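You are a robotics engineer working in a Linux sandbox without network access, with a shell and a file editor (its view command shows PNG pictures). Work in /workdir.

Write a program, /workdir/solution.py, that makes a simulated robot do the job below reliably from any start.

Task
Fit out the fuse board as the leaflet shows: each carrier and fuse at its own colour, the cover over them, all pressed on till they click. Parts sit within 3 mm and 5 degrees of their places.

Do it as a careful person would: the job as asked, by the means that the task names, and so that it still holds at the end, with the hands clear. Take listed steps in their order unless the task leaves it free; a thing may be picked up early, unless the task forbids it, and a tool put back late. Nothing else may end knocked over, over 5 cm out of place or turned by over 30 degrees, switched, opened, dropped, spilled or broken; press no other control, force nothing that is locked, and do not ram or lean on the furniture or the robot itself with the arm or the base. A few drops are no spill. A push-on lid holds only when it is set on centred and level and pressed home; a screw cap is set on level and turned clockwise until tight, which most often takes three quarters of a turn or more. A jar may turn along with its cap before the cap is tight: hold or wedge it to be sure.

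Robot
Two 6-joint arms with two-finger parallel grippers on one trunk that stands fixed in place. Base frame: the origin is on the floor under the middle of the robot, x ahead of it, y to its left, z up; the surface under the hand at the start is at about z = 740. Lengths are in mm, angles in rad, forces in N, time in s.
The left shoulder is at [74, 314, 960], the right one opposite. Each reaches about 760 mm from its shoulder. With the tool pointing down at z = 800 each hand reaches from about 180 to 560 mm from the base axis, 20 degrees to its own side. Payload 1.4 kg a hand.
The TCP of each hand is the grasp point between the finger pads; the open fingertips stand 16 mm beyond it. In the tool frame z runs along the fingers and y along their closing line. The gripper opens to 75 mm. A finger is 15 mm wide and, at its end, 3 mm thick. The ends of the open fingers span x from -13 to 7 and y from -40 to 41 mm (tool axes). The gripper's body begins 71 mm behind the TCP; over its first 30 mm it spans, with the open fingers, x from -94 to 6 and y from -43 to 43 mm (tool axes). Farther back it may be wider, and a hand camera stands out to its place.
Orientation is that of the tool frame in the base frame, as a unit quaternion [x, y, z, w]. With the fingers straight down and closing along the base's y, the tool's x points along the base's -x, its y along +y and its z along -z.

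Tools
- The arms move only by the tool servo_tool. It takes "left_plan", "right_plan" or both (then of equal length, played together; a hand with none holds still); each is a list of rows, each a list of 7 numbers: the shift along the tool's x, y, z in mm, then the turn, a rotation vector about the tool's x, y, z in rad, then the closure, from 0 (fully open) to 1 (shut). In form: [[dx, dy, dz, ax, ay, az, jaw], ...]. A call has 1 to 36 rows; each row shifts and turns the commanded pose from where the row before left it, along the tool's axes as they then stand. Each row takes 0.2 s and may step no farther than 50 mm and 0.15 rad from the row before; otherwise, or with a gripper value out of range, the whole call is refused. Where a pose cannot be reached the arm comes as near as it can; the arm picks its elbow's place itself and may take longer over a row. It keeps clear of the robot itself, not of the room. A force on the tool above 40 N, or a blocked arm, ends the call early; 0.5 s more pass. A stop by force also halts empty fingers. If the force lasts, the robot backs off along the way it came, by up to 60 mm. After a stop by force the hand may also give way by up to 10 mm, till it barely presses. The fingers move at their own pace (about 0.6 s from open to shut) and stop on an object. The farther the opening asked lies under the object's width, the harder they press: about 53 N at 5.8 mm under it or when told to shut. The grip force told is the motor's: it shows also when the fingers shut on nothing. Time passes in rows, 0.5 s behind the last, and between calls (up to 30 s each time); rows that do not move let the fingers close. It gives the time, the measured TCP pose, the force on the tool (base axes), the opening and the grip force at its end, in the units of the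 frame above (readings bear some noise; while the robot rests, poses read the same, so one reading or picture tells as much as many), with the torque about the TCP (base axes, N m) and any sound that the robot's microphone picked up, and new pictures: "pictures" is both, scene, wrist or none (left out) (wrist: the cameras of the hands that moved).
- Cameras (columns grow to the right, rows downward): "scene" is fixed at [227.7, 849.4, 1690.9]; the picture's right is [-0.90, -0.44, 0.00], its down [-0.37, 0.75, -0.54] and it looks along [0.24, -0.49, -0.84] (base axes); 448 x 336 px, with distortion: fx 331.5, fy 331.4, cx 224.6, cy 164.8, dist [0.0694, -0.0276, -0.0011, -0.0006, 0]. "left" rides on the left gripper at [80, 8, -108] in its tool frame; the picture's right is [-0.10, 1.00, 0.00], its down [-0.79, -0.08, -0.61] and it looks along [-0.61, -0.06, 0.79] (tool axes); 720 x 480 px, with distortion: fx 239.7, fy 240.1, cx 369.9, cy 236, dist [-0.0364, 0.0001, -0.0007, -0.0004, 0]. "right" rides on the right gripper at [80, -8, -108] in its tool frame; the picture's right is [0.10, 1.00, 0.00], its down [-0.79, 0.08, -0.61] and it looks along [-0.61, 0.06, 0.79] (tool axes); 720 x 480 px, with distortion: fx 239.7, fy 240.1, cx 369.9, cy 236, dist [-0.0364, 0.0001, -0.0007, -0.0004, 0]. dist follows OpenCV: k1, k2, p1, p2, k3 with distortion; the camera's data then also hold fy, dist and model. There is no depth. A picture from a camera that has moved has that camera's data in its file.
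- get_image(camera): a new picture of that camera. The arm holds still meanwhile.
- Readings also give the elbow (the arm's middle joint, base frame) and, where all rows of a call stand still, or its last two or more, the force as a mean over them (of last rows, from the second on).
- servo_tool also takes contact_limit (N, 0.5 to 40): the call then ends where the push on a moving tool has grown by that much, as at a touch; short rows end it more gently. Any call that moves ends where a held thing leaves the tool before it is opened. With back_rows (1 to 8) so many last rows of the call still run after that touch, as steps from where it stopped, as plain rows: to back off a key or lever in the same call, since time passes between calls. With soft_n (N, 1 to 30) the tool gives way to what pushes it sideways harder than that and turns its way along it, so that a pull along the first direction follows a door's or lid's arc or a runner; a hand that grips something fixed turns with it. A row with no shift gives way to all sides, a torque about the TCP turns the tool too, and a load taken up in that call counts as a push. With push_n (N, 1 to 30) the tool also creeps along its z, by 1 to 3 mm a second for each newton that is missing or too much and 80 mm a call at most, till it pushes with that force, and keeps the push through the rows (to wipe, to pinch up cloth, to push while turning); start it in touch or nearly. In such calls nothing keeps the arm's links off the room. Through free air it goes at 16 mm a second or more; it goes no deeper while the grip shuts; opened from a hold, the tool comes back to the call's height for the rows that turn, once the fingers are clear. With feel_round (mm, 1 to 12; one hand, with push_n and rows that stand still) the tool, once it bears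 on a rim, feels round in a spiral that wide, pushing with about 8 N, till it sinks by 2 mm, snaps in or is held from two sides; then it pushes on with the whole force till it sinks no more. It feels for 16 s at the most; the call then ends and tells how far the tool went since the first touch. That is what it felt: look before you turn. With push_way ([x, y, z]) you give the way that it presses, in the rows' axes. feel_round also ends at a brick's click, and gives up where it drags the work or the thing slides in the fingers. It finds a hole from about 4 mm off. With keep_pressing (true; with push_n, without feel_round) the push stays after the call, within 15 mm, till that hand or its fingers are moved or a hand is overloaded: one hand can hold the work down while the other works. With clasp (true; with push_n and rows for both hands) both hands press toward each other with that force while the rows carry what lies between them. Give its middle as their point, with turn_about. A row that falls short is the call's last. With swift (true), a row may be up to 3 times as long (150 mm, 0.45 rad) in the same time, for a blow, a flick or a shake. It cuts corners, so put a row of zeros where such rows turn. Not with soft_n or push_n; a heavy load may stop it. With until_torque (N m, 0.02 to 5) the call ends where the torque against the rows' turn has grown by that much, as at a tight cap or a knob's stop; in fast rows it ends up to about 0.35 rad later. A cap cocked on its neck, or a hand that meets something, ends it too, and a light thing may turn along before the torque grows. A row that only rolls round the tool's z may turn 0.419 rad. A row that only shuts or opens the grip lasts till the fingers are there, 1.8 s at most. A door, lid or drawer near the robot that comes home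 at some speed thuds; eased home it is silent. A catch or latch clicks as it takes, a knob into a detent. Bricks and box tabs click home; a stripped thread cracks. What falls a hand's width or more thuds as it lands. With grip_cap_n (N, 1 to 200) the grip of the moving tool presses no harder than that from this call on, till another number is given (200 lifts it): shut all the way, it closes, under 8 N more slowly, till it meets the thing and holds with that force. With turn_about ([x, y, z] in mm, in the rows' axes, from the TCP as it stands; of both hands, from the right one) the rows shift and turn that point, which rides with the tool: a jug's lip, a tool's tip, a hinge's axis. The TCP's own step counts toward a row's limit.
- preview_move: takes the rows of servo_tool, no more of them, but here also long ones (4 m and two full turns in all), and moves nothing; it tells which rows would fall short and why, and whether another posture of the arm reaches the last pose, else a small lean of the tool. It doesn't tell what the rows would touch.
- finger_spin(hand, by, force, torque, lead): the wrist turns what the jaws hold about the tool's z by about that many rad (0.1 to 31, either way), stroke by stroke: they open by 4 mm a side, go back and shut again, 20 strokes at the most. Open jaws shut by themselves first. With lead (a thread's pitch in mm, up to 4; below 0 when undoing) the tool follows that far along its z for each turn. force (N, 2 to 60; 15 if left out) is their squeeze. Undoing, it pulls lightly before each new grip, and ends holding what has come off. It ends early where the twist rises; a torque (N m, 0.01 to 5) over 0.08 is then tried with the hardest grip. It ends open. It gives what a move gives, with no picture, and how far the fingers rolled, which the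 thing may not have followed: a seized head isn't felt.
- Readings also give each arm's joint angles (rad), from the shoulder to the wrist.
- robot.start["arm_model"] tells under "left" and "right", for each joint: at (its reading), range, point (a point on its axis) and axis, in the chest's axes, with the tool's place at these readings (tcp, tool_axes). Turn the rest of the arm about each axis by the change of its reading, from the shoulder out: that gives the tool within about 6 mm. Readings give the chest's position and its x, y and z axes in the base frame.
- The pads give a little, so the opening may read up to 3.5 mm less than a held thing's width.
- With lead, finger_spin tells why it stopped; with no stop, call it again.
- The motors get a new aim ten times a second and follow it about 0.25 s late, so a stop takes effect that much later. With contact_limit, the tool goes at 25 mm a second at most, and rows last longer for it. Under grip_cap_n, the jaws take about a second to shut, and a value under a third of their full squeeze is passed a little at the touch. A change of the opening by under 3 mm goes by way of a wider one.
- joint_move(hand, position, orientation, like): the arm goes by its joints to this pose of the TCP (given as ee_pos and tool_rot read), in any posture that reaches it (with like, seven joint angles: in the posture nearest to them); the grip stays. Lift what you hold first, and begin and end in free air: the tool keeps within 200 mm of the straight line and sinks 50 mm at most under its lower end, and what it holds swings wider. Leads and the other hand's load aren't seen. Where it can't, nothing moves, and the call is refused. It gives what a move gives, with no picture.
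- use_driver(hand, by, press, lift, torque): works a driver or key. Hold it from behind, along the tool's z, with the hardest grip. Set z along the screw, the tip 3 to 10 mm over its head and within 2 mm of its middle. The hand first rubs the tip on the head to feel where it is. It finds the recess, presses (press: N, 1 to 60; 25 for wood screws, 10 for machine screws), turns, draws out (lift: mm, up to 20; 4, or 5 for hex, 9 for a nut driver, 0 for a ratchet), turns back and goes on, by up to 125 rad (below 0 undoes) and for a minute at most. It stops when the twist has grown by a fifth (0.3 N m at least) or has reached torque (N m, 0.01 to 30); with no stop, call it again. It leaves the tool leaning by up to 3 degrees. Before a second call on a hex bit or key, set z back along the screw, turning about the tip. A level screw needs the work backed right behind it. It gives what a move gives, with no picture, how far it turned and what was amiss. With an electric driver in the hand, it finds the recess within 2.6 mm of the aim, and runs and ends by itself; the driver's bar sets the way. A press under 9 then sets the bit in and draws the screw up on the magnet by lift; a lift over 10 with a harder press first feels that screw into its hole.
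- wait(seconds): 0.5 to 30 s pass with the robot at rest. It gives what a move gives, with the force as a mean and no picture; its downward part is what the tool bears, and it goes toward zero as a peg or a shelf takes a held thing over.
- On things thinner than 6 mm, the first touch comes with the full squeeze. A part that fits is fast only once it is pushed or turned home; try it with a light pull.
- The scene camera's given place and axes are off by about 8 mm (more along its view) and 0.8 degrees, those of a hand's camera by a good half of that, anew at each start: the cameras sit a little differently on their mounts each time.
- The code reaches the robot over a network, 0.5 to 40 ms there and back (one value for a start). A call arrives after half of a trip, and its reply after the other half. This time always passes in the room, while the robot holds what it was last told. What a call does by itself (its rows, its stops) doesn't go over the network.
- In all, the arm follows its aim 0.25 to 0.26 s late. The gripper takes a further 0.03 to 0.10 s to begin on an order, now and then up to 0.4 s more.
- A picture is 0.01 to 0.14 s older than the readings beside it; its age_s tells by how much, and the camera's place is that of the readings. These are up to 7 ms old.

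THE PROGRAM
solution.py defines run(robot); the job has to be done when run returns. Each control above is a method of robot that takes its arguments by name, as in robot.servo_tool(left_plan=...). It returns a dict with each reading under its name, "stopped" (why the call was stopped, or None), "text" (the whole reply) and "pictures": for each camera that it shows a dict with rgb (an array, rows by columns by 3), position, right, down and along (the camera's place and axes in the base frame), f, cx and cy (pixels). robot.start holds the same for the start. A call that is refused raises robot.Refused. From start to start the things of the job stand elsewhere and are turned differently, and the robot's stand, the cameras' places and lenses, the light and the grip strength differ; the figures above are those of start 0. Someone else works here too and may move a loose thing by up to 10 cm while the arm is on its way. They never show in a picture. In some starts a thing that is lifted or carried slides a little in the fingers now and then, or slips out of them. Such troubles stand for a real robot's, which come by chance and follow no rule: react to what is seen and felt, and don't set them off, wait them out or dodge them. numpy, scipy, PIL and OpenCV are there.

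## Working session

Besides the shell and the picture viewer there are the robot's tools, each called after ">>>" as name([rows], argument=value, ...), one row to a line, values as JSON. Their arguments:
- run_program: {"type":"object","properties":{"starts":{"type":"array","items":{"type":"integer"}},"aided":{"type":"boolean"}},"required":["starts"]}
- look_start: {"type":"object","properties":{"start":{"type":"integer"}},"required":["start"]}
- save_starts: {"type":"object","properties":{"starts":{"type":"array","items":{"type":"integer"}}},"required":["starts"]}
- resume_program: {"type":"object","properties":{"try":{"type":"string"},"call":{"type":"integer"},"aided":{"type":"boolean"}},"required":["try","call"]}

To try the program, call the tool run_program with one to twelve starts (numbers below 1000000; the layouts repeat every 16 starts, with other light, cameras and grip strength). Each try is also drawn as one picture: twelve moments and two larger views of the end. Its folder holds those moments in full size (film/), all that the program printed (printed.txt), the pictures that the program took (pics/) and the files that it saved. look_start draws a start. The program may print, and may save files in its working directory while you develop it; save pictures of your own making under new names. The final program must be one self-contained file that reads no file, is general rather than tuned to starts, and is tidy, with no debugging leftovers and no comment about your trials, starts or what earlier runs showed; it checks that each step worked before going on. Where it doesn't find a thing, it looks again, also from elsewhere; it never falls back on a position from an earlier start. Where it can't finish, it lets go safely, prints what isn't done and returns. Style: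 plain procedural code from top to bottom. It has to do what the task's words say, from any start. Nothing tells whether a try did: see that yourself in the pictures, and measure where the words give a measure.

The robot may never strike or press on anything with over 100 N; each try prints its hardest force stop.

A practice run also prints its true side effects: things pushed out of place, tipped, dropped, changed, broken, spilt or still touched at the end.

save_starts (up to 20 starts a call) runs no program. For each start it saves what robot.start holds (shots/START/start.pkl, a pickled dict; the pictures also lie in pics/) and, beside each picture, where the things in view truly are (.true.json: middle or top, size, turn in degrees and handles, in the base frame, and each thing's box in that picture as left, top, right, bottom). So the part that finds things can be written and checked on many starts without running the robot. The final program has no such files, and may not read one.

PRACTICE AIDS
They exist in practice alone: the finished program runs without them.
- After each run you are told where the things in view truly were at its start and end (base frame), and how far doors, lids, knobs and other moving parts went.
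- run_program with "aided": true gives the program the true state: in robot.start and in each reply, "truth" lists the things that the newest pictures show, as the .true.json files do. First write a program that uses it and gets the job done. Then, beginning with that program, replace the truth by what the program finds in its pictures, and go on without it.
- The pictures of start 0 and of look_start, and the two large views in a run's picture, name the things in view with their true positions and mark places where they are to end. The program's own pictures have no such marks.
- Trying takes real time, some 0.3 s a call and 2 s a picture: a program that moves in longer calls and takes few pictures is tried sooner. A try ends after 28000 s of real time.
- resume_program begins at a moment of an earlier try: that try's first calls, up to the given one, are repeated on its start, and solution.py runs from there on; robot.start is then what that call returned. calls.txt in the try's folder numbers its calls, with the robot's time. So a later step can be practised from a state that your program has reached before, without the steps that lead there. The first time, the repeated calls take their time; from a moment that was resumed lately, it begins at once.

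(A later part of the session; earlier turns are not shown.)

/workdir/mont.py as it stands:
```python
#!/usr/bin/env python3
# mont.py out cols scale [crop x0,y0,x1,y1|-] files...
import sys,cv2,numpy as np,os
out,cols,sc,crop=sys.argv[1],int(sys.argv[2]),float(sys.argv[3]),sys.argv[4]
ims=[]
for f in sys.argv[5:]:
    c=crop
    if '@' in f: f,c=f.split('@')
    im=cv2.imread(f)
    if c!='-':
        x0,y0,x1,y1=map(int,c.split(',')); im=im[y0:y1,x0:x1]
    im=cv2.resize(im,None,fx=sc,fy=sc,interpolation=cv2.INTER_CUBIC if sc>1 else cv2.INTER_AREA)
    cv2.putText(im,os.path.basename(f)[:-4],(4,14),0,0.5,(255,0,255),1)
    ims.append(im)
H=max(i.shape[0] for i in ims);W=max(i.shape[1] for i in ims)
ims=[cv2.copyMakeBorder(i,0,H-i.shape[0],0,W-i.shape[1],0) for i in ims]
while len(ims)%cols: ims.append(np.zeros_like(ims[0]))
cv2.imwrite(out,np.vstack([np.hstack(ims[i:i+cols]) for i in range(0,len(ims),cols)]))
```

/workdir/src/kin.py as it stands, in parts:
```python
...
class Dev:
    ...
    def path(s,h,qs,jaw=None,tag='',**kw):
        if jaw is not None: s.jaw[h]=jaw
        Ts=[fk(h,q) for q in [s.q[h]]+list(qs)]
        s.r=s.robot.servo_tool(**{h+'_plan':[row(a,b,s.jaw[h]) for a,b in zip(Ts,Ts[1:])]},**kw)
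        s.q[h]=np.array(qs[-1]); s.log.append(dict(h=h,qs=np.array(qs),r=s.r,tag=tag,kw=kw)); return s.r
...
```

>>> run_program(starts=[0,16,32], aided=true)

```text
start 0: the program ran to its end; ended at 159 s after 77 calls; force stops 0; side effects: none; picture: runs/005_start0/film.png
truly, at the start (base frame, mm): slate fuse board middle [442.0, 283.0, 758.0], turned 15.0 degrees; green fuse carrier middle [414.0, 485.0, 769.0], turned -101.0 degrees; green fuse middle [354.0, -16.0, 757.0], turned -85.0 degrees; yellow fuse carrier middle [340.0, 657.0, 761.0], turned 56.0 degrees; yellow fuse middle [532.0, -21.0, 747.0], turned 67.0 degrees; red fuse carrier middle [451.0, 423.0, 769.0], turned -92.0 degrees; red fuse middle [342.0, 131.0, 747.0], turned -51.0 degrees; blue fuse carrier middle [496.0, 540.0, 769.0], turned -96.0 degrees; blue fuse middle [359.0, -64.0, 757.0], turned -85.0 degrees; clear fuse cover middle [604.0, -140.0, 783.0], turned -22.0 degrees; fuse holder middle [357.0, -41.0, 747.0], turned -85.0 degrees; carrier holder middle [454.0, 513.0, 751.0], turned -92.0 degrees
truly, at the end (base frame, mm): slate fuse board middle [442.0, 283.0, 758.0], turned 15.0 degrees; green fuse carrier middle [414.0, 485.0, 769.0], turned -101.0 degrees; green fuse middle [354.0, -16.0, 757.0], turned -85.0 degrees; yellow fuse carrier middle [340.0, 657.0, 761.0], turned 56.0 degrees; yellow fuse middle [532.0, -21.0, 747.0], turned 67.0 degrees; red fuse carrier middle [451.0, 423.0, 769.0], turned -92.0 degrees; red fuse middle [342.0, 131.0, 747.0], turned -51.0 degrees; blue fuse carrier middle [496.0, 540.0, 769.0], turned -96.0 degrees; blue fuse middle [359.0, -64.0, 757.0], turned -85.0 degrees; clear fuse cover middle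 [604.0, -140.0, 783.0], turned -22.0 degrees; fuse holder middle [357.0, -41.0, 747.0], turned -85.0 degrees; leaflet middle [780.0, 315.0, 873.0], turned -100.0 degrees; carrier holder middle [454.0, 513.0, 751.0], turned -92.0 degrees
[9.8, -0.8, -0.1] gap 74.9 0.1  
 t 112.2 cmd [562.6 256.9 868.7] pos [572.2, 257.7, 887.0] dq [ -8. -38.  -5. -25. -19.  17.] F [0.8, -0.2, 3.1] gap 74.9 0.1  
 t 114.8 cmd [435.5 365.  833. ] pos [418.4, 355.9, 819.1] dq [-6. 19. 34. 13. 17. 14.] F [-1.6, -0.8, -4.0] gap 74.9 0.1  
 t 116.7 cmd [344.3 256.  835.5] pos [343.9, 257.2, 830.8] dq [ -0.  28. -15.  11. -12. -20.] F [6.6, 0.5, -0.2] gap 74.9 0.0  
 t 121.1 cmd [559.1 208.4 890.5] pos [559.7, 214.1, 897.4] dq [  9. -26.  24. -18.  -9. -18.] F [-10.8, 3.5, -1.8] gap 74.9 0.1  
 t 123.7 cmd [454.4 378.3 884.3] pos [454.8, 374.5, 877.3] dq [ -2.  30. -22.  21.  19.  13.] F [11.1, 0.1, -0.5] gap 74.9 0.1  
 t 128.6 cmd [544.7 285.1 854.1] pos [539.2, 282.8, 858.8] dq [ -8. -22.  16.  11. -15.  13.] F [-6.9, -1.4, 0.1] gap 74.9 0.1  
 t 130.4 cmd [544.4 345.5 876.8] pos [544.3, 338.9, 869.0] dq [ -6.  29. -21.  21.  23. -13.] F [10.2, -0.4, 0.6] gap 74.9 0.2  
 t 133.1 cmd [540.  232.4 839.9] pos [541.4, 237.9, 845.4] dq [  6. -26.  23. -17. -18. -16.] F [-13.4, 0.8, -1.1] gap 74.9 0.0  
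 t 135.1 cmd [433.  365.1 869.3] pos [436.2, 360.7, 862.6] dq [ -4.  22.  -8. -10.  16. -16.] F [9.8, 1.4, -0.2] gap 74.9 0.1  
 t 137.0 cmd [462.4 200.8 898.7] pos [461.7, 197.3, 903.8] dq [ -5. -24.  20. -17.  13.  12.] F [-12.1, 2.6, -2.3] gap 74.9 0.2  
 t 140.4 cmd [567.  301.  852.4] pos [561.0, 299.4, 857.6] dq [ -9. -20.  13.  16. -15. -19.] F [-13.3, -0.5, -0.9] gap 74.9 0.1  
 t 142.3 cmd [474.9 303.4 897.4] pos [474.0, 303.2, 889.2] dq [  8.  30. -20.  17.  22. -17.] F [9.4, -1.1, 1.2] gap 74.9 0.0  
 t 147.1 cmd [382.8 260.6 834.4] pos [380.1, 260.5, 828.9] dq [ -8.  28. -15.  15. -12.  20.] F [7.3, -0.5, -1.1] gap 74.9 0.1  
 t 149.3 cmd [542.9 277.5 893.9] pos [542.3, 277.5, 898.6] dq [ -7. -26.  19. -14. -19.  10.] F [-14.7, -3.0, -2.5] gap 74.9 0.0  
 t 151.4 cmd [358.9 197.1 890.8] pos [359.6, 195.6, 889.4] dq [  6.  16. -11.   9.  17. -16.] F [6.9, -0.1, 1.0] gap 74.9 0.1  
leaf t 154.4 cmd [560. 330. 980.] pos [550.2, 327.6, 961.1] dq [ -8.   7.  31.  17. -20. -17.] F [-2.5, -2.5, -4.0] gap 0.1 40.5  
leaf t 155.7 cmd [ 620.  330. 1000.] pos [617.4, 333.7, 1005.7] dq [  6. -24.  24. -22.  -5.  -7.] F [-9.5, 0.3, -3.4] gap 0.1 40.7  
leaf t 157.3 cmd [ 620.  230. 1000.] pos [616.2, 229.4, 1003.6] dq [  3. -17.  11.   4.  14.  13.] F [-7.3, 2.0, -0.9] gap 0.1 40.5  
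leaf t 159.4 cmd [ 620.  430. 1000.] pos [619.2, 431.9, 1005.0] dq [  1. -16.  15. -19. -14. -15.] F [-11.0, -4.8, -3.2] gap 0.1 40.7

start 16: the program ran to its end; ended at 157 s after 77 calls; force stops 0; side effects: none; picture: runs/005_start16/film.png
truly, at the start (base frame, mm): slate fuse board middle [442.0, 283.0, 758.0], turned 15.0 degrees; green fuse carrier middle [414.0, 485.0, 769.0], turned -101.0 degrees; green fuse middle [354.0, -16.0, 757.0], turned -85.0 degrees; yellow fuse carrier middle [341.0, 657.0, 761.0], turned 56.0 degrees; yellow fuse middle [532.0, -21.0, 747.0], turned 67.0 degrees; red fuse carrier middle [451.0, 423.0, 769.0], turned -92.0 degrees; red fuse middle [342.0, 131.0, 747.0], turned -51.0 degrees; blue fuse carrier middle [496.0, 540.0, 769.0], turned -97.0 degrees; blue fuse middle [359.0, -64.0, 757.0], turned -85.0 degrees; clear fuse cover middle [604.0, -140.0, 783.0], turned -22.0 degrees; carrier holder middle [455.0, 512.0, 751.0], turned -92.0 degrees; fuse holder middle [357.0, -41.0, 747.0], turned -85.0 degrees
truly, at the end (base frame, mm): slate fuse board middle [442.0, 283.0, 758.0], turned 15.0 degrees; green fuse carrier middle [414.0, 485.0, 769.0], turned -101.0 degrees; green fuse middle [354.0, -16.0, 757.0], turned -85.0 degrees; yellow fuse carrier middle [341.0, 657.0, 761.0], turned 56.0 degrees; yellow fuse middle [532.0, -21.0, 747.0], turned 67.0 degrees; red fuse carrier middle [451.0, 423.0, 769.0], turned -92.0 degrees; red fuse middle [342.0, 131.0, 747.0], turned -51.0 degrees; blue fuse carrier middle [496.0, 540.0, 769.0], turned -97.0 degrees; blue fuse middle [359.0, -64.0, 757.0], turned -85.0 degrees; clear fuse cover middle [604.0, -140.0, 783.0], turned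 -22.0 degrees; leaflet middle [780.0, 314.0, 873.0], turned -100.0 degrees; carrier holder middle [455.0, 512.0, 751.0], turned -92.0 degrees; fuse holder middle [357.0, -41.0, 747.0], turned -85.0 degrees
] F [10.8, -1.6, 0.3] gap 74.9 0.1  
 t 110.5 cmd [562.6 256.9 868.7] pos [571.6, 257.3, 886.2] dq [ -8. -38.  -4. -25. -18.  11.] F [-0.8, -0.7, 3.4] gap 74.9 0.1  
 t 113.0 cmd [435.5 365.  833. ] pos [416.5, 355.6, 819.2] dq [-6. 16. 39. 15. 17. 12.] F [-0.7, -0.6, -3.2] gap 74.9 0.0  
 t 114.9 cmd [344.3 256.  835.5] pos [343.6, 259.8, 833.1] dq [  8.  17. -11.  15. -12. -13.] F [7.1, -0.4, -1.3] gap 74.9 0.0  
 t 119.3 cmd [559.1 208.4 890.5] pos [558.4, 215.2, 897.3] dq [  9. -33.  36. -22.  -9. -13.] F [-12.9, 4.6, -3.1] gap 74.9 0.1  
 t 121.8 cmd [454.4 378.3 884.3] pos [450.7, 374.8, 876.0] dq [-2. 16.  6.  7. 18. 13.] F [9.8, -0.4, -0.1] gap 74.9 0.0  
 t 126.8 cmd [544.7 285.1 854.1] pos [535.2, 282.6, 857.7] dq [ -8. -31.  31.   9. -18.  14.] F [-11.8, -1.5, 0.2] gap 74.9 0.1  
 t 128.5 cmd [544.4 345.5 876.8] pos [543.5, 339.2, 868.7] dq [ -4.  22.  -9.  12.  21. -13.] F [9.6, -1.4, 0.2] gap 74.9 0.1  
 t 131.2 cmd [540.  232.4 839.9] pos [541.6, 238.9, 845.7] dq [ 11. -28.  27. -19. -15. -20.] F [-14.6, 0.2, 0.0] gap 74.9 0.0  
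 t 133.1 cmd [433.  365.1 869.3] pos [439.5, 362.3, 865.7] dq [ -3.  26. -27.   1.  16. -16.] F [9.8, 1.0, 0.4] gap 74.9 0.0  
 t 135.1 cmd [462.4 200.8 898.7] pos [463.5, 198.8, 905.9] dq [ -0. -14.  -6.   2.  13.  12.] F [-12.9, 1.8, -2.7] gap 74.9 0.1  
 t 138.4 cmd [567.  301.  852.4] pos [560.7, 300.3, 857.8] dq [ -5. -25.  23.   8. -15. -19.] F [-11.1, -0.5, -0.1] gap 74.9 0.1  
 t 140.3 cmd [474.9 303.4 897.4] pos [471.2, 305.3, 891.4] dq [ 12.  10.  -1.  12.  22. -14.] F [9.4, -1.2, 0.6] gap 74.9 0.1  
 t 145.0 cmd [382.8 260.6 834.4] pos [380.1, 260.6, 829.6] dq [ -9.  23. -11.  15. -15.  11.] F [7.8, -1.2, -1.0] gap 74.9 0.1  
 t 147.2 cmd [542.9 277.5 893.9] pos [541.8, 276.9, 899.0] dq [ -9. -26.  17.  -9. -24.   8.] F [-14.5, -3.3, -1.6] gap 74.9 0.0  
 t 149.3 cmd [358.9 197.1 890.8] pos [358.5, 193.0, 891.0] dq [ -2.  16. -17.  16.  17. -23.] F [6.7, -0.2, 0.9] gap 74.9 0.1  
leaf t 152.2 cmd [560. 330. 980.] pos [550.7, 330.7, 965.3] dq [  2.   5.  17.  31.  -9. -15.] F [-3.7, -1.8, -3.1] gap 0.1 40.7  
leaf t 153.6 cmd [ 620.  330. 1000.] pos [615.9, 336.5, 1006.6] dq [ 13. -27.  26. -18.   6.  -1.] F [-9.3, -0.7, -2.9] gap 0.1 40.5  
leaf t 155.1 cmd [ 620.  230. 1000.] pos [615.3, 230.4, 1003.9] dq [  3. -19.  11.   9.  12.  13.] F [-10.8, 1.2, -3.2] gap 0.1 41.6  
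leaf t 157.2 cmd [ 620.  430. 1000.] pos [617.7, 431.1, 1005.0] dq [ -1. -23.  27. -24. -17. -20.] F [-11.0, -5.6, -3.7] gap 0.1 40.9

start 32: the program ran to its end; ended at 157 s after 77 calls; force stops 0; side effects: none; picture: runs/005_start32/film.png
truly, at the start (base frame, mm): slate fuse board middle [442.0, 283.0, 758.0], turned 15.0 degrees; green fuse carrier middle [414.0, 485.0, 769.0], turned -101.0 degrees; green fuse middle [354.0, -16.0, 757.0], turned -85.0 degrees; yellow fuse carrier middle [341.0, 657.0, 761.0], turned 56.0 degrees; yellow fuse middle [532.0, -21.0, 747.0], turned 67.0 degrees; red fuse carrier middle [451.0, 423.0, 769.0], turned -92.0 degrees; red fuse middle [342.0, 131.0, 747.0], turned -51.0 degrees; blue fuse carrier middle [496.0, 540.0, 769.0], turned -97.0 degrees; blue fuse middle [359.0, -64.0, 757.0], turned -85.0 degrees; clear fuse cover middle [604.0, -140.0, 783.0], turned -22.0 degrees; carrier holder middle [455.0, 512.0, 751.0], turned -92.0 degrees; fuse holder middle [357.0, -41.0, 747.0], turned -85.0 degrees; leaflet middle [780.0, 314.0, 873.0], turned -100.0 degrees
truly, at the end (base frame, mm): slate fuse board middle [442.0, 283.0, 758.0], turned 15.0 degrees; green fuse carrier middle [414.0, 485.0, 769.0], turned -101.0 degrees; green fuse middle [354.0, -16.0, 757.0], turned -85.0 degrees; yellow fuse carrier middle [341.0, 657.0, 761.0], turned 56.0 degrees; yellow fuse middle [532.0, -21.0, 747.0], turned 67.0 degrees; red fuse carrier middle [451.0, 423.0, 769.0], turned -92.0 degrees; red fuse middle [342.0, 131.0, 747.0], turned -51.0 degrees; blue fuse carrier middle [496.0, 540.0, 769.0], turned -97.0 degrees; blue fuse middle [359.0, -64.0, 757.0], turned -85.0 degrees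; clear fuse cover middle [604.0, -140.0, 783.0], turned -22.0 degrees; leaflet middle [780.0, 314.0, 873.0], turned -100.0 degrees; carrier holder middle [455.0, 512.0, 751.0], turned -92.0 degrees; fuse holder middle [357.0, -41.0, 747.0], turned -85.0 degrees
0.9, -1.6, -0.4] gap 75.1 0.0  
 t 110.4 cmd [562.6 256.9 868.7] pos [571.8, 259.2, 884.3] dq [ -4. -26. -19. -14. -18.  18.] F [2.3, -0.4, 2.6] gap 75.1 0.1  
 t 113.0 cmd [435.5 365.  833. ] pos [418.3, 356.8, 817.9] dq [-3. 21. 36.  7. 21. 14.] F [-1.5, -1.2, -3.3] gap 75.1 0.0  
 t 114.9 cmd [344.3 256.  835.5] pos [343.5, 259.6, 831.8] dq [  8.  21. -10.  11. -11. -16.] F [6.9, 0.1, -1.2] gap 75.1 0.1  
 t 119.2 cmd [559.1 208.4 890.5] pos [559.2, 213.3, 897.3] dq [  6. -33.  36. -29. -13. -18.] F [-10.0, 3.1, -2.0] gap 75.1 0.0  
 t 121.8 cmd [454.4 378.3 884.3] pos [452.9, 374.0, 875.8] dq [ -6.  27. -10.  12.  18.  15.] F [11.5, 0.4, 1.0] gap 75.1 0.1  
 t 126.8 cmd [544.7 285.1 854.1] pos [538.0, 283.4, 857.9] dq [ -6. -24.  21.   8. -15.  14.] F [-12.9, -2.2, -0.6] gap 75.1 0.0  
 t 128.5 cmd [544.4 345.5 876.8] pos [543.4, 339.9, 868.6] dq [ -6.  25. -13.  17.  17. -19.] F [9.0, -0.3, 0.1] gap 75.1 0.0  
 t 131.2 cmd [540.  232.4 839.9] pos [541.8, 237.8, 844.9] dq [  8. -30.  32. -26. -17. -21.] F [-13.6, -0.7, -0.8] gap 75.1 0.2  
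 t 133.2 cmd [433.  365.1 869.3] pos [439.5, 360.2, 862.2] dq [ -6.  27. -16. -13.  19. -16.] F [9.3, 1.5, 0.1] gap 75.1 0.0  
 t 135.1 cmd [462.4 200.8 898.7] pos [460.3, 198.8, 902.7] dq [ -0. -31.  36. -26.  16.  14.] F [-13.5, 2.8, -2.9] gap 75.1 0.1  
 t 138.5 cmd [567.  301.  852.4] pos [559.2, 300.7, 858.2] dq [ -5. -29.  28.   9. -12. -16.] F [-14.7, -0.7, -2.7] gap 75.1 0.0  
 t 140.4 cmd [474.9 303.4 897.4] pos [473.5, 303.3, 890.1] dq [  8.  24. -15.  16.  22. -16.] F [8.2, -1.3, 0.1] gap 75.1 0.2  
 t 145.2 cmd [382.8 260.6 834.4] pos [380.4, 260.6, 829.6] dq [ -8.  25. -11.  14. -12.  14.] F [6.2, -0.3, -0.5] gap 75.1 0.2  
 t 147.3 cmd [542.9 277.5 893.9] pos [542.4, 277.2, 898.4] dq [ -7. -24.  19. -16. -19.  12.] F [-13.7, -3.2, -2.0] gap 75.1 0.1  
 t 149.4 cmd [358.9 197.1 890.8] pos [360.2, 196.1, 888.3] dq [  5.  23. -17.  11.  13. -14.] F [7.9, 0.2, 0.6] gap 75.1 0.1  
leaf t 152.4 cmd [560. 330. 980.] pos [553.4, 329.0, 963.3] dq [ -5.  14.  17.  20. -20. -17.] F [-2.1, -2.0, -2.3] gap 0.1 38.2  
leaf t 153.7 cmd [ 620.  330. 1000.] pos [617.0, 335.1, 1005.2] dq [ 10. -25.  31. -29.  -3.  -5.] F [-11.1, -0.6, -3.8] gap 0.1 39.0  
leaf t 155.2 cmd [ 620.  230. 1000.] pos [615.9, 229.8, 1003.3] dq [  3. -21.  18.  -3.  18.  13.] F [-7.1, 1.1, -1.1] gap 0.1 39.1  
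leaf t 157.4 cmd [ 620.  430. 1000.] pos [617.8, 432.1, 1005.5] dq [  2. -23.  29. -28. -14. -15.] F [-10.6, -4.0, -4.1] gap 0.1 39.0
```

```bash
cd /workdir; head -38 runs/005_start0/printed.txt | cut -c1-170; ls runs/005_start0; P=runs/005_start0/pics; L=$(ls $P/*_left.png | tail -4); ./mont.py v/a.png 2 1.3 - $L; python3 -c "
import cv2; cv2.imwrite('v/a.png',cv2.imread('v/a.png')[::-1,::-1])"
```

```text
 t 2.6 cmd [440. 283. 880.] pos [432.5, 285.9, 881.3] dq [  5. -12.  18.  13.   4.  31.] F [-9.8, 0.1, -2.7] gap 74.9 0.1  
0 [  3. -12.  18.  13.   4.  10.] [  3. -12.  18.  13.   4.  10.]
1 [  5. -12.  17.  13.   5.  12.] [ -1. -18.  23.   4.  -4.   3.]
2 [ 5. -4.  6. 15.  7. 12.] [ -7. -16.  18.  -3. -11.  -6.]
3 [ 7.  0.  1. 15.  7. 12.] [-11. -18.  19. -12. -20. -15.]
4 [17.  2. -1. 16. 23. 21.] [ -7. -22.  23. -20. -13. -15.]
5 [17.  7. -6. 25. 28. 28.] [-13. -23.  24. -20. -17. -17.]
6 [ 24.  17. -17.  39.  35.  38.] [-12. -19.  19. -15. -19. -16.]
7 [ 35.  15. -15.  39.  46.  45.] [ -7. -27.  27. -24. -17. -18.]
8 [ 40.  26. -25.  57.  54.  57.] [ -8. -22.  23. -15. -18. -15.]
7 [ 40.  24. -25.  57.  54.  59.] [ -2. -18.  17.  -6.  -9.  -4.]
6 [ 37.  24. -25.  55.  53.  57.] [  1. -12.  11.   1.  -1.   3.]
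5 [ 35.  24. -25.  55.  53.  57.] [ 5. -6.  5. 10.  8. 12.]
4 [ 33.  24. -25.  55.  51.  50.] [ 9.  0. -1. 19. 15. 14.]
3 [ 26.  24. -24.  43.  42.  40.] [ 8.  6. -6. 16. 15. 13.]
2 [ 21.  22. -24.  37.  35.  31.] [  9.  10. -12.  19.  17.  13.]
1 [ 17.  22. -22.  27.  26.  23.] [ 11.  16. -16.  18.  17.  14.]
0 [  9.  21. -10.  13.  18.  17.] [  9.  21. -10.  13.  18.  17.]
-1 [ 2. 21. -8.  6.  5.  7.] [  8.  27. -14.  15.  14.  16.]
-2 [-2. 19.  1. -8. -0. -2.] [ 10.  31. -11.  10.  18.  16.]
-3 [ -9.  15.   3. -13.  -7. -11.] [  9.  33. -15.  14.  20.  16.]
-4 [-12.  12.   6. -22. -16. -19.] [ 12.  36. -18.  14.  20.  17.]
-5 [-18.  10.   8. -27. -24. -30.] [ 12.  40. -22.  18.  21.  15.]
-6 [-26.  -2.  17. -36. -36. -40.] [ 10.  34. -19.  18.  18.  14.]
-7 [-32.  -9.  23. -45. -45. -49.] [ 10.  33. -19.  18.  18.  14.]
-8 [-39. -11.  25. -48. -54. -58.] [  9.  37. -23.  24.  18.  14.]
-7 [-39. -19.  32. -57. -54. -58.] [  3.  23. -10.   6.   9.   5.]
-6 [-35. -18.  32. -57. -52. -58.] [ 1. 18. -4. -3.  2. -4.]
-5 [-33. -18.  30. -55. -52. -58.] [ -3.  12.  -0. -10.  -7. -13.]
-4 [-33. -18.  30. -53. -50. -54.] [ -9.   6.   6. -17. -14. -18.]
-3 [-26. -18.  29. -43. -40. -46.] [ -8.   0.  11. -16. -13. -19.]
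-2 [-23. -16.  27. -34. -35. -37.] [-11.  -4.  15. -16. -17. -19.]
-1 [-14. -16.  27. -27. -24. -25.] [ -8. -10.  21. -18. -15. -16.]
0 [ -9. -16.  22. -18. -14. -16.] [ -9. -16.  22. -18. -14. -16.]
wait t 30.0 cmd [440. 283. 880.] pos [438.9, 281.3, 880.6] dq [ -7. -16.  20. -17. -10. -16.] F [-10.5, -0.3, -1.1] gap 74.9 0.1  
wait t 32.5 cmd [440. 283. 880.] pos [439.1, 281.4, 880.7] dq [ -7. -14.  20. -17. -10. -14.] F [-9.3, -0.7, -1.9] gap 74.9 0.0  
wait t 35.0 cmd [440. 283. 880.] pos [439.4, 281.5, 880.8] dq [ -7. -14.  18. -17. -10. -14.] F [-8.6, -0.9, -1.0] gap 74.9 0.1  
 t 39.0 cmd [488.5 237.  832.9] pos [490.5, 237.1, 842.8] dq [  9. -27.  -6.   9.  20. -10.] F [-0.5, 0.7, 4.3] gap 74.9 0.1  
calls.txt
film
film.png
log.pkl
pics
printed.txt
solution.py
```

View /workdir/v/a.png

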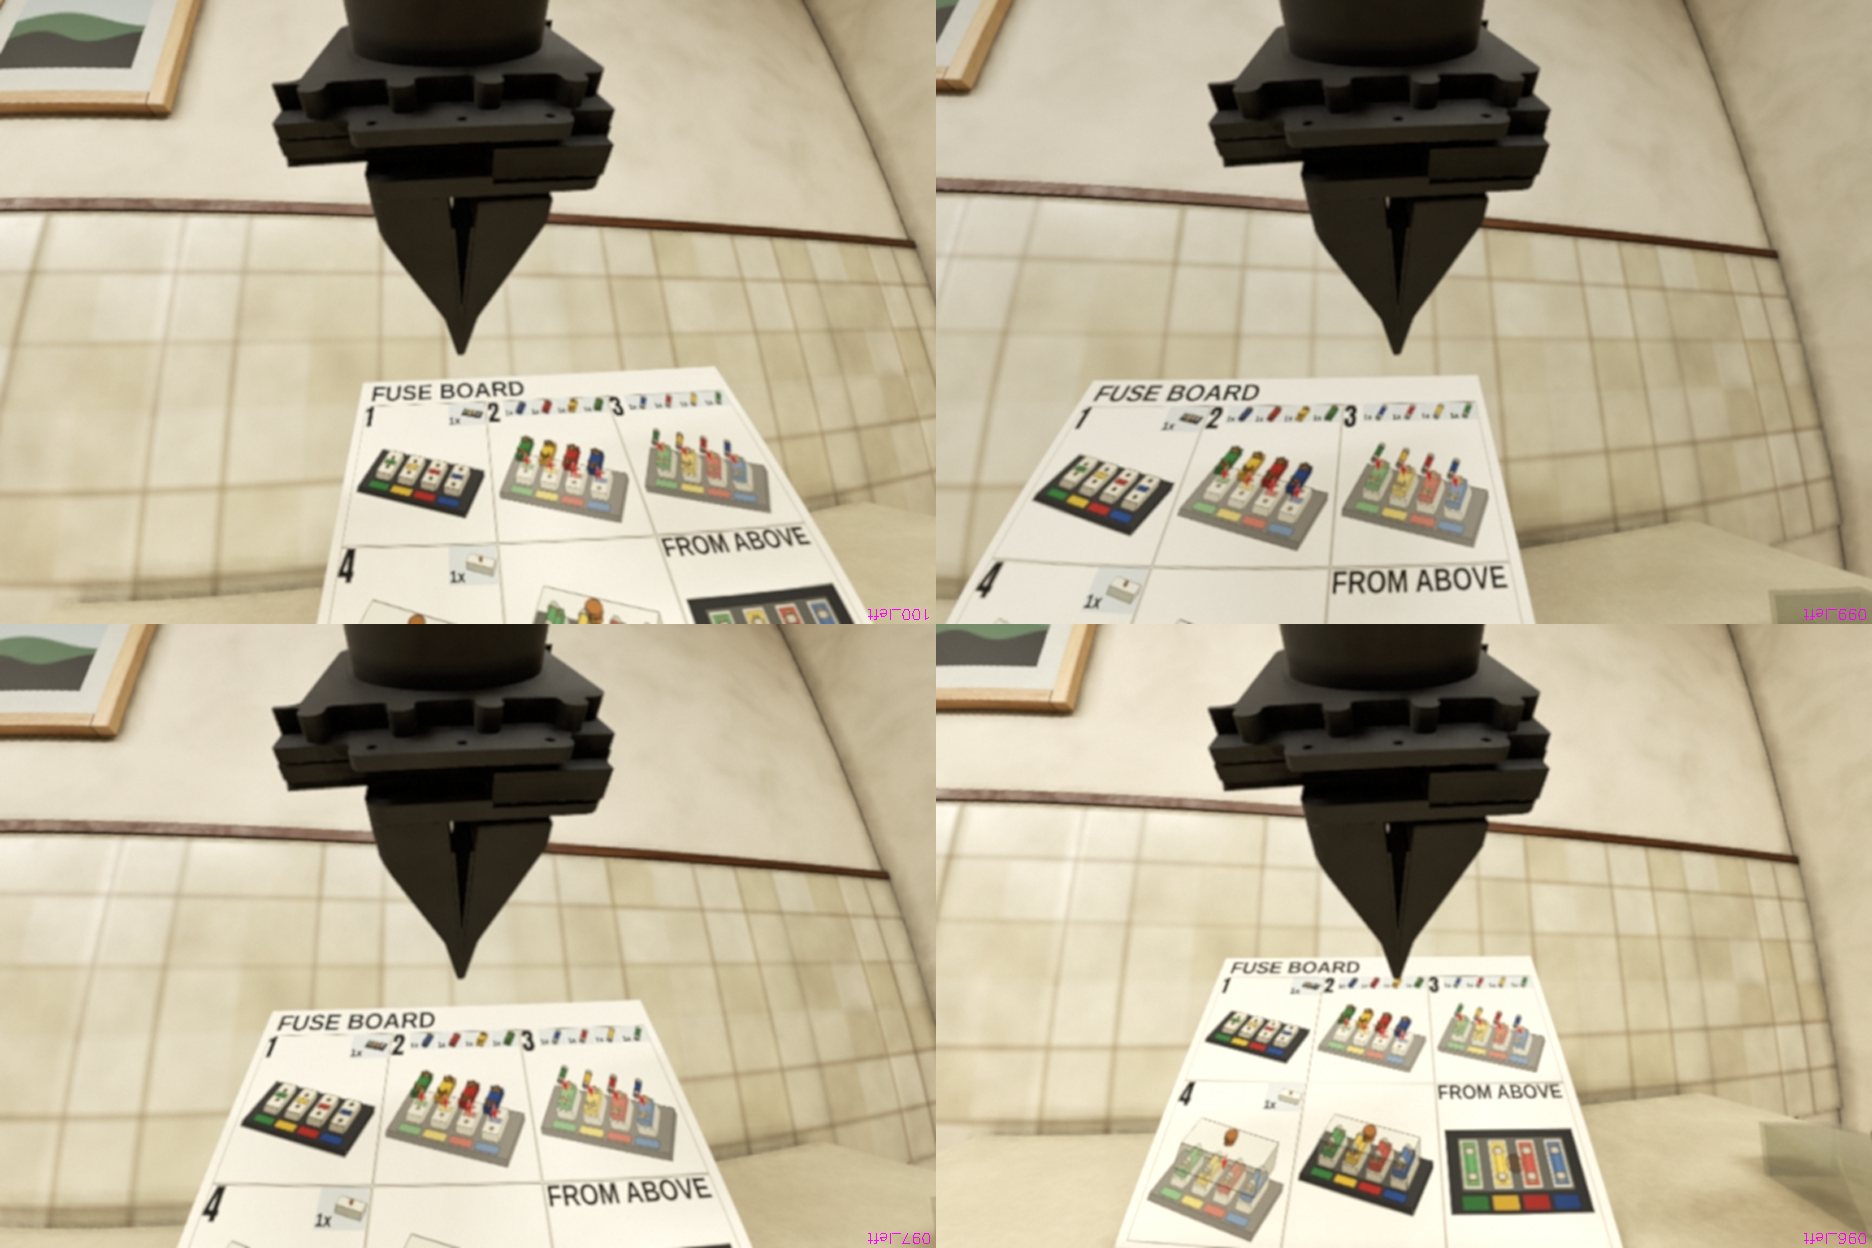

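```bash
cd /workdir; cat > src/vis0.py <<'EOF'
import numpy as np, cv2
from kin import *
from scipy.optimize import least_squares
from scipy.ndimage import map_coordinates
def camT(p):
    T=np.eye(4); U,_,V=np.linalg.svd(np.c_[p['right'],p['down'],p['along']]); T[:3,:3]=U@V; T[:3,3]=p['position']; return T
def inv(T):
    o=np.eye(4); o[:3,:3]=T[:3,:3].T; o[:3,3]=-T[:3,:3].T@T[:3,3]; return o
def ap(T,P): return np.asarray(P)@T[:3,:3].T+T[:3,3]
def se3(v):
    T=np.eye(4); T[:3,:3]=cv2.Rodrigues(np.array(v[3:6],float))[0]; T[:3,3]=v[:3]; return T
def vec(T): return np.r_[T[:3,3],Rot.from_matrix(T[:3,:3]).as_rotvec()]
def K(p): return np.array([[p['f'],0,p['cx']],[0,p['fy'],p['cy']],[0,0,1.]])
def proj(p,P):
    k1,k2,p1,p2,k3=p['dist']; x=P[...,0]/P[...,2]; y=P[...,1]/P[...,2]; r=x*x+y*y; g=1+r*(k1+r*(k2+r*k3))
    return np.stack([p['cx']+p['f']*(x*g+2*p1*x*y+p2*(r+2*x*x)),p['cy']+p['fy']*(y*g+p1*(r+2*y*y)+2*p2*x*y)],-1)
def rays(p,uv):
    n=cv2.undistortPointsIter(np.array(uv,float).reshape(-1,1,2),K(p),np.array(p['dist'],float),None,None,(3,30,1e-7)).reshape(-1,2); return np.c_[n,np.ones(len(n))]
def onplane(p,C,uv,z):
    d=rays(p,uv)@C[:3,:3].T; return C[:3,3]+d*((z-C[2,3])/d[:,2])[:,None]
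EOF
cat > t1.py <<'EOF'
import sys; sys.path.insert(0,'src')
from vis0 import *
import json
def px(a,oy=0): a=np.array(a,float); a[:,1]-=oy; return (a+0.5)/3.4-0.5+[170,60]
p6=json.load(open('runs/004_start0/pics/006_left.json')); p7=json.load(open('runs/004_start0/pics/007_left.json'))
B=se3([442,283,740,0,0,np.radians(15)])
h6=px([(1066,403),(1033,537),(801,393),(794,550),(539,385),(565,562),(286,378),(350,573)])
h7=px([(314,1159),(275,1011),(572,1174),(566,1001),(817,1189),(852,993),(1044,1204),(1127,989)],680)
for p,h in ((p6,h6),(p7,h7)):
    print(onplane(p,inv(B)@camT(p),h,36).round(1)[:,:2].tolist())
P=onplane(p6,inv(B)@camT(p6),px([(55,122),(1337,64),(1142,620),(263,623),(683,110),(932,101),(919,222),(688,230)]),12);print(P.round(1))
P=onplane(p6,inv(B)@camT(p6),px([(716,299),(895,297),(860,613),(722,614),(740,449),(860,448),(854,503),(738,504)]),36);print(P.round(1))
EOF
python3 t1.py
```

```text
[[-88.9, -1.5], [-86.3, 31.7], [-33.8, -11.3], [-30.6, 27.1], [18.2, -20.5], [22.3, 22.5], [67.4, -29.4], [72.5, 18.0]]
[[-88.1, -0.7], [-85.3, 32.1], [-31.4, -6.4], [-27.5, 31.3], [22.1, -11.9], [26.7, 30.7], [72.2, -17.2], [77.8, 29.8]]
[[ 103.1  -77.4   12. ]
 [-144.1  -54.6   12. ]
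 [-134.2   84.1   12. ]
 [ 116.6   46.3   12. ]
 [ -16.9  -61.5   12. ]
 [ -64.8  -56.9   12. ]
 [ -63.1  -34.9   12. ]
 [ -15.1  -39.7   12. ]]
[[-18.7 -32.5  36. ]
 [-52.5 -28.2  36. ]
 [-46.   48.3  36. ]
 [-12.2  43.4  36. ]
 [-20.4  -0.5  36. ]
 [-45.8   2.9  36. ]
 [-44.5  16.4  36. ]
 [-18.8  12.9  36. ]]
```

```bash
cd /workdir; cat > t2.py <<'EOF'
import sys; sys.path.insert(0,'src')
from vis0 import *
names='pitch bw bl by h0 h1 sw sl lw l0 l1 pw'.split()
G0=np.array([52,16,36,10,12,36,12,6.5,23,-57,-37,65.])
def rect(cx,cy,hx,hy,z,n,tag):
    c=np.array([[cx-hx,cy-hy,z],[cx+hx,cy-hy,z],[cx+hx,cy+hy,z],[cx-hx,cy+hy,z]]);o=[]
    for i in range(4):
        a,b=c[i],c[(i+1)%4]; m=n[i%2]
        for t in np.linspace(0,1,m+2)[1:-1]: o.append(np.r_[a+(b-a)*t,(b-a)/np.linalg.norm(b-a),tag])
    return o
def model(G):
    pitch,bw,bl,by,h0,h1,sw,sl,lw,l0,l1,pw=G; o=[]
    for i in range(4):
        x=(i-1.5)*pitch
        o+=rect(x,by,bw,bl,h1,(5,10),0)+rect(x,by,sw,sl,h1,(5,2),1)+rect(x,(l0+l1)/2,lw,(l1-l0)/2,h0,(8,3),2)
    o+=rect(0,0,125,pw,h0,(25,14),3)
    return np.array(o)
M0=model(G0); dM=np.array([model(G0+e)-M0 for e in np.eye(len(G0))])
fast=lambda G:M0+np.tensordot(G-G0,dM,1)
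def visible(P,c,G):
    ok=np.ones(len(P),bool); d=c-P
    for i in range(4):
        x=(i-1.5)*G[0]; lo=np.array([x-G[1]-1,G[3]-G[2]-1,0]); hi=np.array([x+G[1]+1,G[3]+G[2]+1,G[5]-.1])
        t0=(lo-P)/d;t1=(hi-P)/d; a=np.minimum(t0,t1).max(1);b=np.maximum(t0,t1).min(1); ok&=~((b>a)&(b>0))
    return ok
mask=np.ones((480,720),np.uint8)
cv2.fillPoly(mask,[np.array([(297,203),(314,210),(314,355),(366,355),(366,325),(432,322),(422,195),(440,195),(535,280),(570,335),(520,420),(470,480),(280,480),(235,410),(180,330),(235,255)])],0)
def search(p,img,T,M,R,G):
    P=ap(T,M[:,:3]); uv=proj(p,P); t=proj(p,P+M[:,3:6]@T[:3,:3].T)-uv; t/=np.linalg.norm(t,axis=1)[:,None]; n=np.c_[t[:,1],-t[:,0]]
    c=inv(T)[:3,3]
    ok=(P[:,2]>20)&(uv[:,0]>8)&(uv[:,0]<712)&(uv[:,1]>8)&(uv[:,1]<472)&visible(M[:,:3],c,G)&(np.hypot(P[:,0],P[:,1])<2.2*P[:,2])
    out=np.c_[M[:,4],-M[:,3],0*M[:,3]]; facing=((c-M[:,:3])*out).sum(1)>0
    ok&=~((M[:,6]==3)&facing)&~((M[:,6]==0)&facing)
    ok[ok]=mask[uv[ok,1].astype(int),uv[ok,0].astype(int)]>0
    i=np.where(ok)[0]; s=np.arange(-R,R+.01,.25)
    X=(uv[i,None]+s[None,:,None]*n[i,None])
    pr=np.stack([map_coordinates(img[...,k],[X[...,1],X[...,0]],order=3,prefilter=False) for k in range(3)],-1)
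    g=np.linalg.norm(np.gradient(pr,axis=1),axis=2); j=g[:,1:-1].argmax(1)+1; a=np.arange(len(i))
    den=g[a,j-1]-2*g[a,j]+g[a,j+1]; off=s[j]+.25*.5*(g[a,j-1]-g[a,j+1])/np.minimum(den,-1e-6)
    good=(g[a,j]>3)&(g[a,j]>=g[a,j-1])&(g[a,j]>=g[a,j+1])
    return i[good],(uv[i]+off[:,None]*n[i])[good],n[i][good]
HUE=[(55,85),(18,32),(-8,8),(100,120)]
def blobs(rgb):
    hsv=cv2.cvtColor(rgb,cv2.COLOR_RGB2HSV).astype(int);o=[]
    for a,b in HUE:
        m=(((hsv[...,0]-a)%180<=b-a)&(hsv[...,1]>(130 if a==18 else 80))&(hsv[...,2]>60)).astype(np.uint8)
        n,l,st,c=cv2.connectedComponentsWithStats(m); o.append(c[1:][st[1:,4]>40])
    return o
B=se3([442,283,740,0,0,np.radians(15)])
if __name__=='__main__':
  V=[]
  for s in (0,16,32):
    st,log=pickle.load(open(f'runs/005_start{s}/log.pkl','rb'))
    for e in log:
        if e['tag']!='view': continue
        p=e['r']['pictures']['left']; T=inv(camT(p))@B; bl=blobs(p['rgb'])
        Q=np.array([[(i-1.5)*52,10,36] for i in range(4)]+[[(i-1.5)*52,-47,12] for i in range(4)])
        best=None
        for it in range(60):
            rng=np.random.default_rng(it); T1=se3(np.r_[rng.normal(0,5,3),rng.normal(0,.05,3)])@T
            for gate in (25,10):
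                uv=proj(p,ap(T1,Q)); m=[(k,bl[k%4][np.argmin(np.linalg.norm(bl[k%4]-uv[k],axis=1))]) for k in range(8) if len(bl[k%4])]
                m=[(k,u) for k,u in m if np.linalg.norm(u-uv[k])<gate]
                if len(m)<4: break
                k=[a for a,b in m];U=np.array([b for a,b in m])
                r=least_squares(lambda v:np.r_[(proj(p,ap(se3(v)@T,Q[k]))-U).ravel(),v[:3]/8,v[3:]/.06],np.zeros(6),loss='cauchy'); T1=se3(r.x)@T
            else:
                sc=(np.linalg.norm(proj(p,ap(T1,Q[k]))-U,axis=1)<2.5).sum()
                if best is None or sc>best[0]: best=(sc,T1)
                if sc>=6: break
        if best is None or best[0]<5: print('skip');continue
        V.append(dict(s=s,p=p,T=best[1],e=e,img=p['rgb'].astype(np.float32)))
  G=G0.copy()
  for R in (5,4,3,2,2):
    M=fast(G); A=np.zeros((len(G),len(G)));b=np.zeros(len(G))
    for v in V:
        i,U,n=search(v['p'],v['img'],v['T'],M,R,G)
        f=lambda x,G=G:((proj(v['p'],ap(se3(x)@v['T'],fast(G)[i,:3]))-U)*n).sum(1)
        r=least_squares(f,np.zeros(6),loss='cauchy',f_scale=R/6,x_scale=[1,1,1,.01,.01,.01]); v['T']=se3(r.x)@v['T']; z=np.zeros(6); r0=f(z)
        J=np.array([(f(e*1e-5)-r0)/1e-5 for e in np.eye(6)]).T; Jg=np.array([(f(z,G+e*1e-3)-r0)/1e-3 for e in np.eye(len(G))]).T
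        w=1/np.sqrt(1+(r0/(R/6))**2); J*=w[:,None];Jg*=w[:,None]; Jg-=J@np.linalg.lstsq(J,Jg,rcond=None)[0]
        A+=Jg.T@Jg;b+=Jg.T@(r0*w); v['res']=r0; v['i']=i
    G=G-np.linalg.solve(A,b); print(dict(zip(names,G.round(2).tolist())),np.median([np.median(abs(v['res'])) for v in V]))
  print([round(float(np.median(abs(v['res']))),2) for v in V])
  for v in V: del v['img']
  pickle.dump(V,open('V.pkl','wb'))
  # mean ortho picture
  for z,name in ((G[5],'top'),(G[4],'plate')):
    X,Y=np.meshgrid(np.arange(-135,135,.2),np.arange(75,-75,-.2)); P=np.stack([X,Y,0*X+z],-1); acc=[]
    for v in V[::4]:
        uv=proj(v['p'],ap(v['T'],P)).astype(np.float32); acc.append(cv2.remap(v['p']['rgb'],uv[...,0],uv[...,1],cv2.INTER_CUBIC))
    cv2.imwrite(f'v/{name}.png',np.median(acc,0)[...,::-1])
EOF
time python3 t2.py
```

```text
skip
skip
skip
skip
skip
skip
skip
skip
skip
skip
skip
skip
skip
skip
skip
skip
skip
skip
skip
skip
skip
skip
skip
skip
skip
skip
skip
skip
skip
skip
skip
skip
skip
{'pitch': 52.63, 'bw': 16.59, 'bl': 36.75, 'by': 9.75, 'h0': 168008.45, 'h1': 168030.59, 'sw': 12.48, 'sl': 6.57, 'lw': 22.96, 'l0': -58.18, 'l1': -37.34, 'pw': 64.84} 0.46055313872814696Traceback (most recent call last):
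  File "/workdir/t2.py", line 83, in <module>
    G=G-np.linalg.solve(A,b); print(dict(zip(names,G.round(2).tolist())),np.median([np.median(abs(v['res'])) for v in V]))
        ~~~~~~~~~~~~~~~^^^^^
    r = gufunc(a, b, signature=signature)
    raise LinAlgError("Singular matrix")
numpy.linalg.LinAlgError: Singular matrix

real	0m32.307s
user	0m31.921s
sys	0m0.729s
```

View /workdir/v/top.png

```text
The path /workdir/v/top.png does not exist. Please provide a valid path.
```

```bash
cd /workdir; sed -i 's/    G=G-np.linalg.solve(A,b)/    A[5,5]+=1e9; G=G-np.linalg.solve(A,b)/' t2.py; time python3 t2.py | grep -v skip
```

```text
{'pitch': 52.64, 'bw': 16.6, 'bl': 36.76, 'by': 9.76, 'h0': 13.88, 'h1': 36.0, 'sw': 12.49, 'sl': 6.57, 'lw': 22.96, 'l0': -58.17, 'l1': -37.34, 'pw': 64.84} 0.46055313872814696
{'pitch': 53.22, 'bw': 16.86, 'bl': 37.29, 'by': 9.54, 'h0': 15.39, 'h1': 36.0, 'sw': 12.66, 'sl': 6.63, 'lw': 22.94, 'l0': -58.85, 'l1': -37.67, 'pw': 64.84} 0.2994217665582696
{'pitch': 53.93, 'bw': 17.08, 'bl': 37.94, 'by': 9.52, 'h0': 16.69, 'h1': 36.0, 'sw': 12.81, 'sl': 6.74, 'lw': 23.14, 'l0': -59.47, 'l1': -38.11, 'pw': 65.2} 0.2061043064053529
{'pitch': 54.24, 'bw': 17.19, 'bl': 38.23, 'by': 9.58, 'h0': 17.36, 'h1': 36.0, 'sw': 12.86, 'sl': 6.79, 'lw': 23.28, 'l0': -59.68, 'l1': -38.26, 'pw': 65.35} 0.14914920644005558
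{'pitch': 54.32, 'bw': 17.21, 'bl': 38.31, 'by': 9.58, 'h0': 17.63, 'h1': 36.0, 'sw': 12.88, 'sl': 6.8, 'lw': 23.32, 'l0': -59.78, 'l1': -38.34, 'pw': 65.35} 0.13987433015855139
[0.16, 0.26, 0.16, 0.14, 0.19, 0.16, 0.24, 0.18, 0.17, 0.15, 0.12, 0.17, 0.22, 0.22, 0.15, 0.14, 0.21, 0.12, 0.17, 0.17, 0.28, 0.2, 0.12, 0.12, 0.22, 0.15, 0.23, 0.12, 0.11, 0.13, 0.14, 0.14, 0.13, 0.15, 0.14, 0.17, 0.11, 0.1, 0.18, 0.14, 0.12, 0.14, 0.16, 0.12, 0.22, 0.14, 0.1, 0.11, 0.12, 0.18, 0.26, 0.13, 0.14, 0.11, 0.12, 0.09, 0.1, 0.18, 0.11, 0.14, 0.14, 0.13, 0.17, 0.14, 0.23, 0.12, 0.12, 0.14, 0.17, 0.13, 0.23, 0.13, 0.1, 0.13, 0.1][ WARN:0@37.192] global loadsave.cpp:1063 imwrite_ Unsupported depth image for selected encoder is fallbacked to CV_8U.

real	0m38.303s
user	0m38.126s
sys	0m0.812s
```

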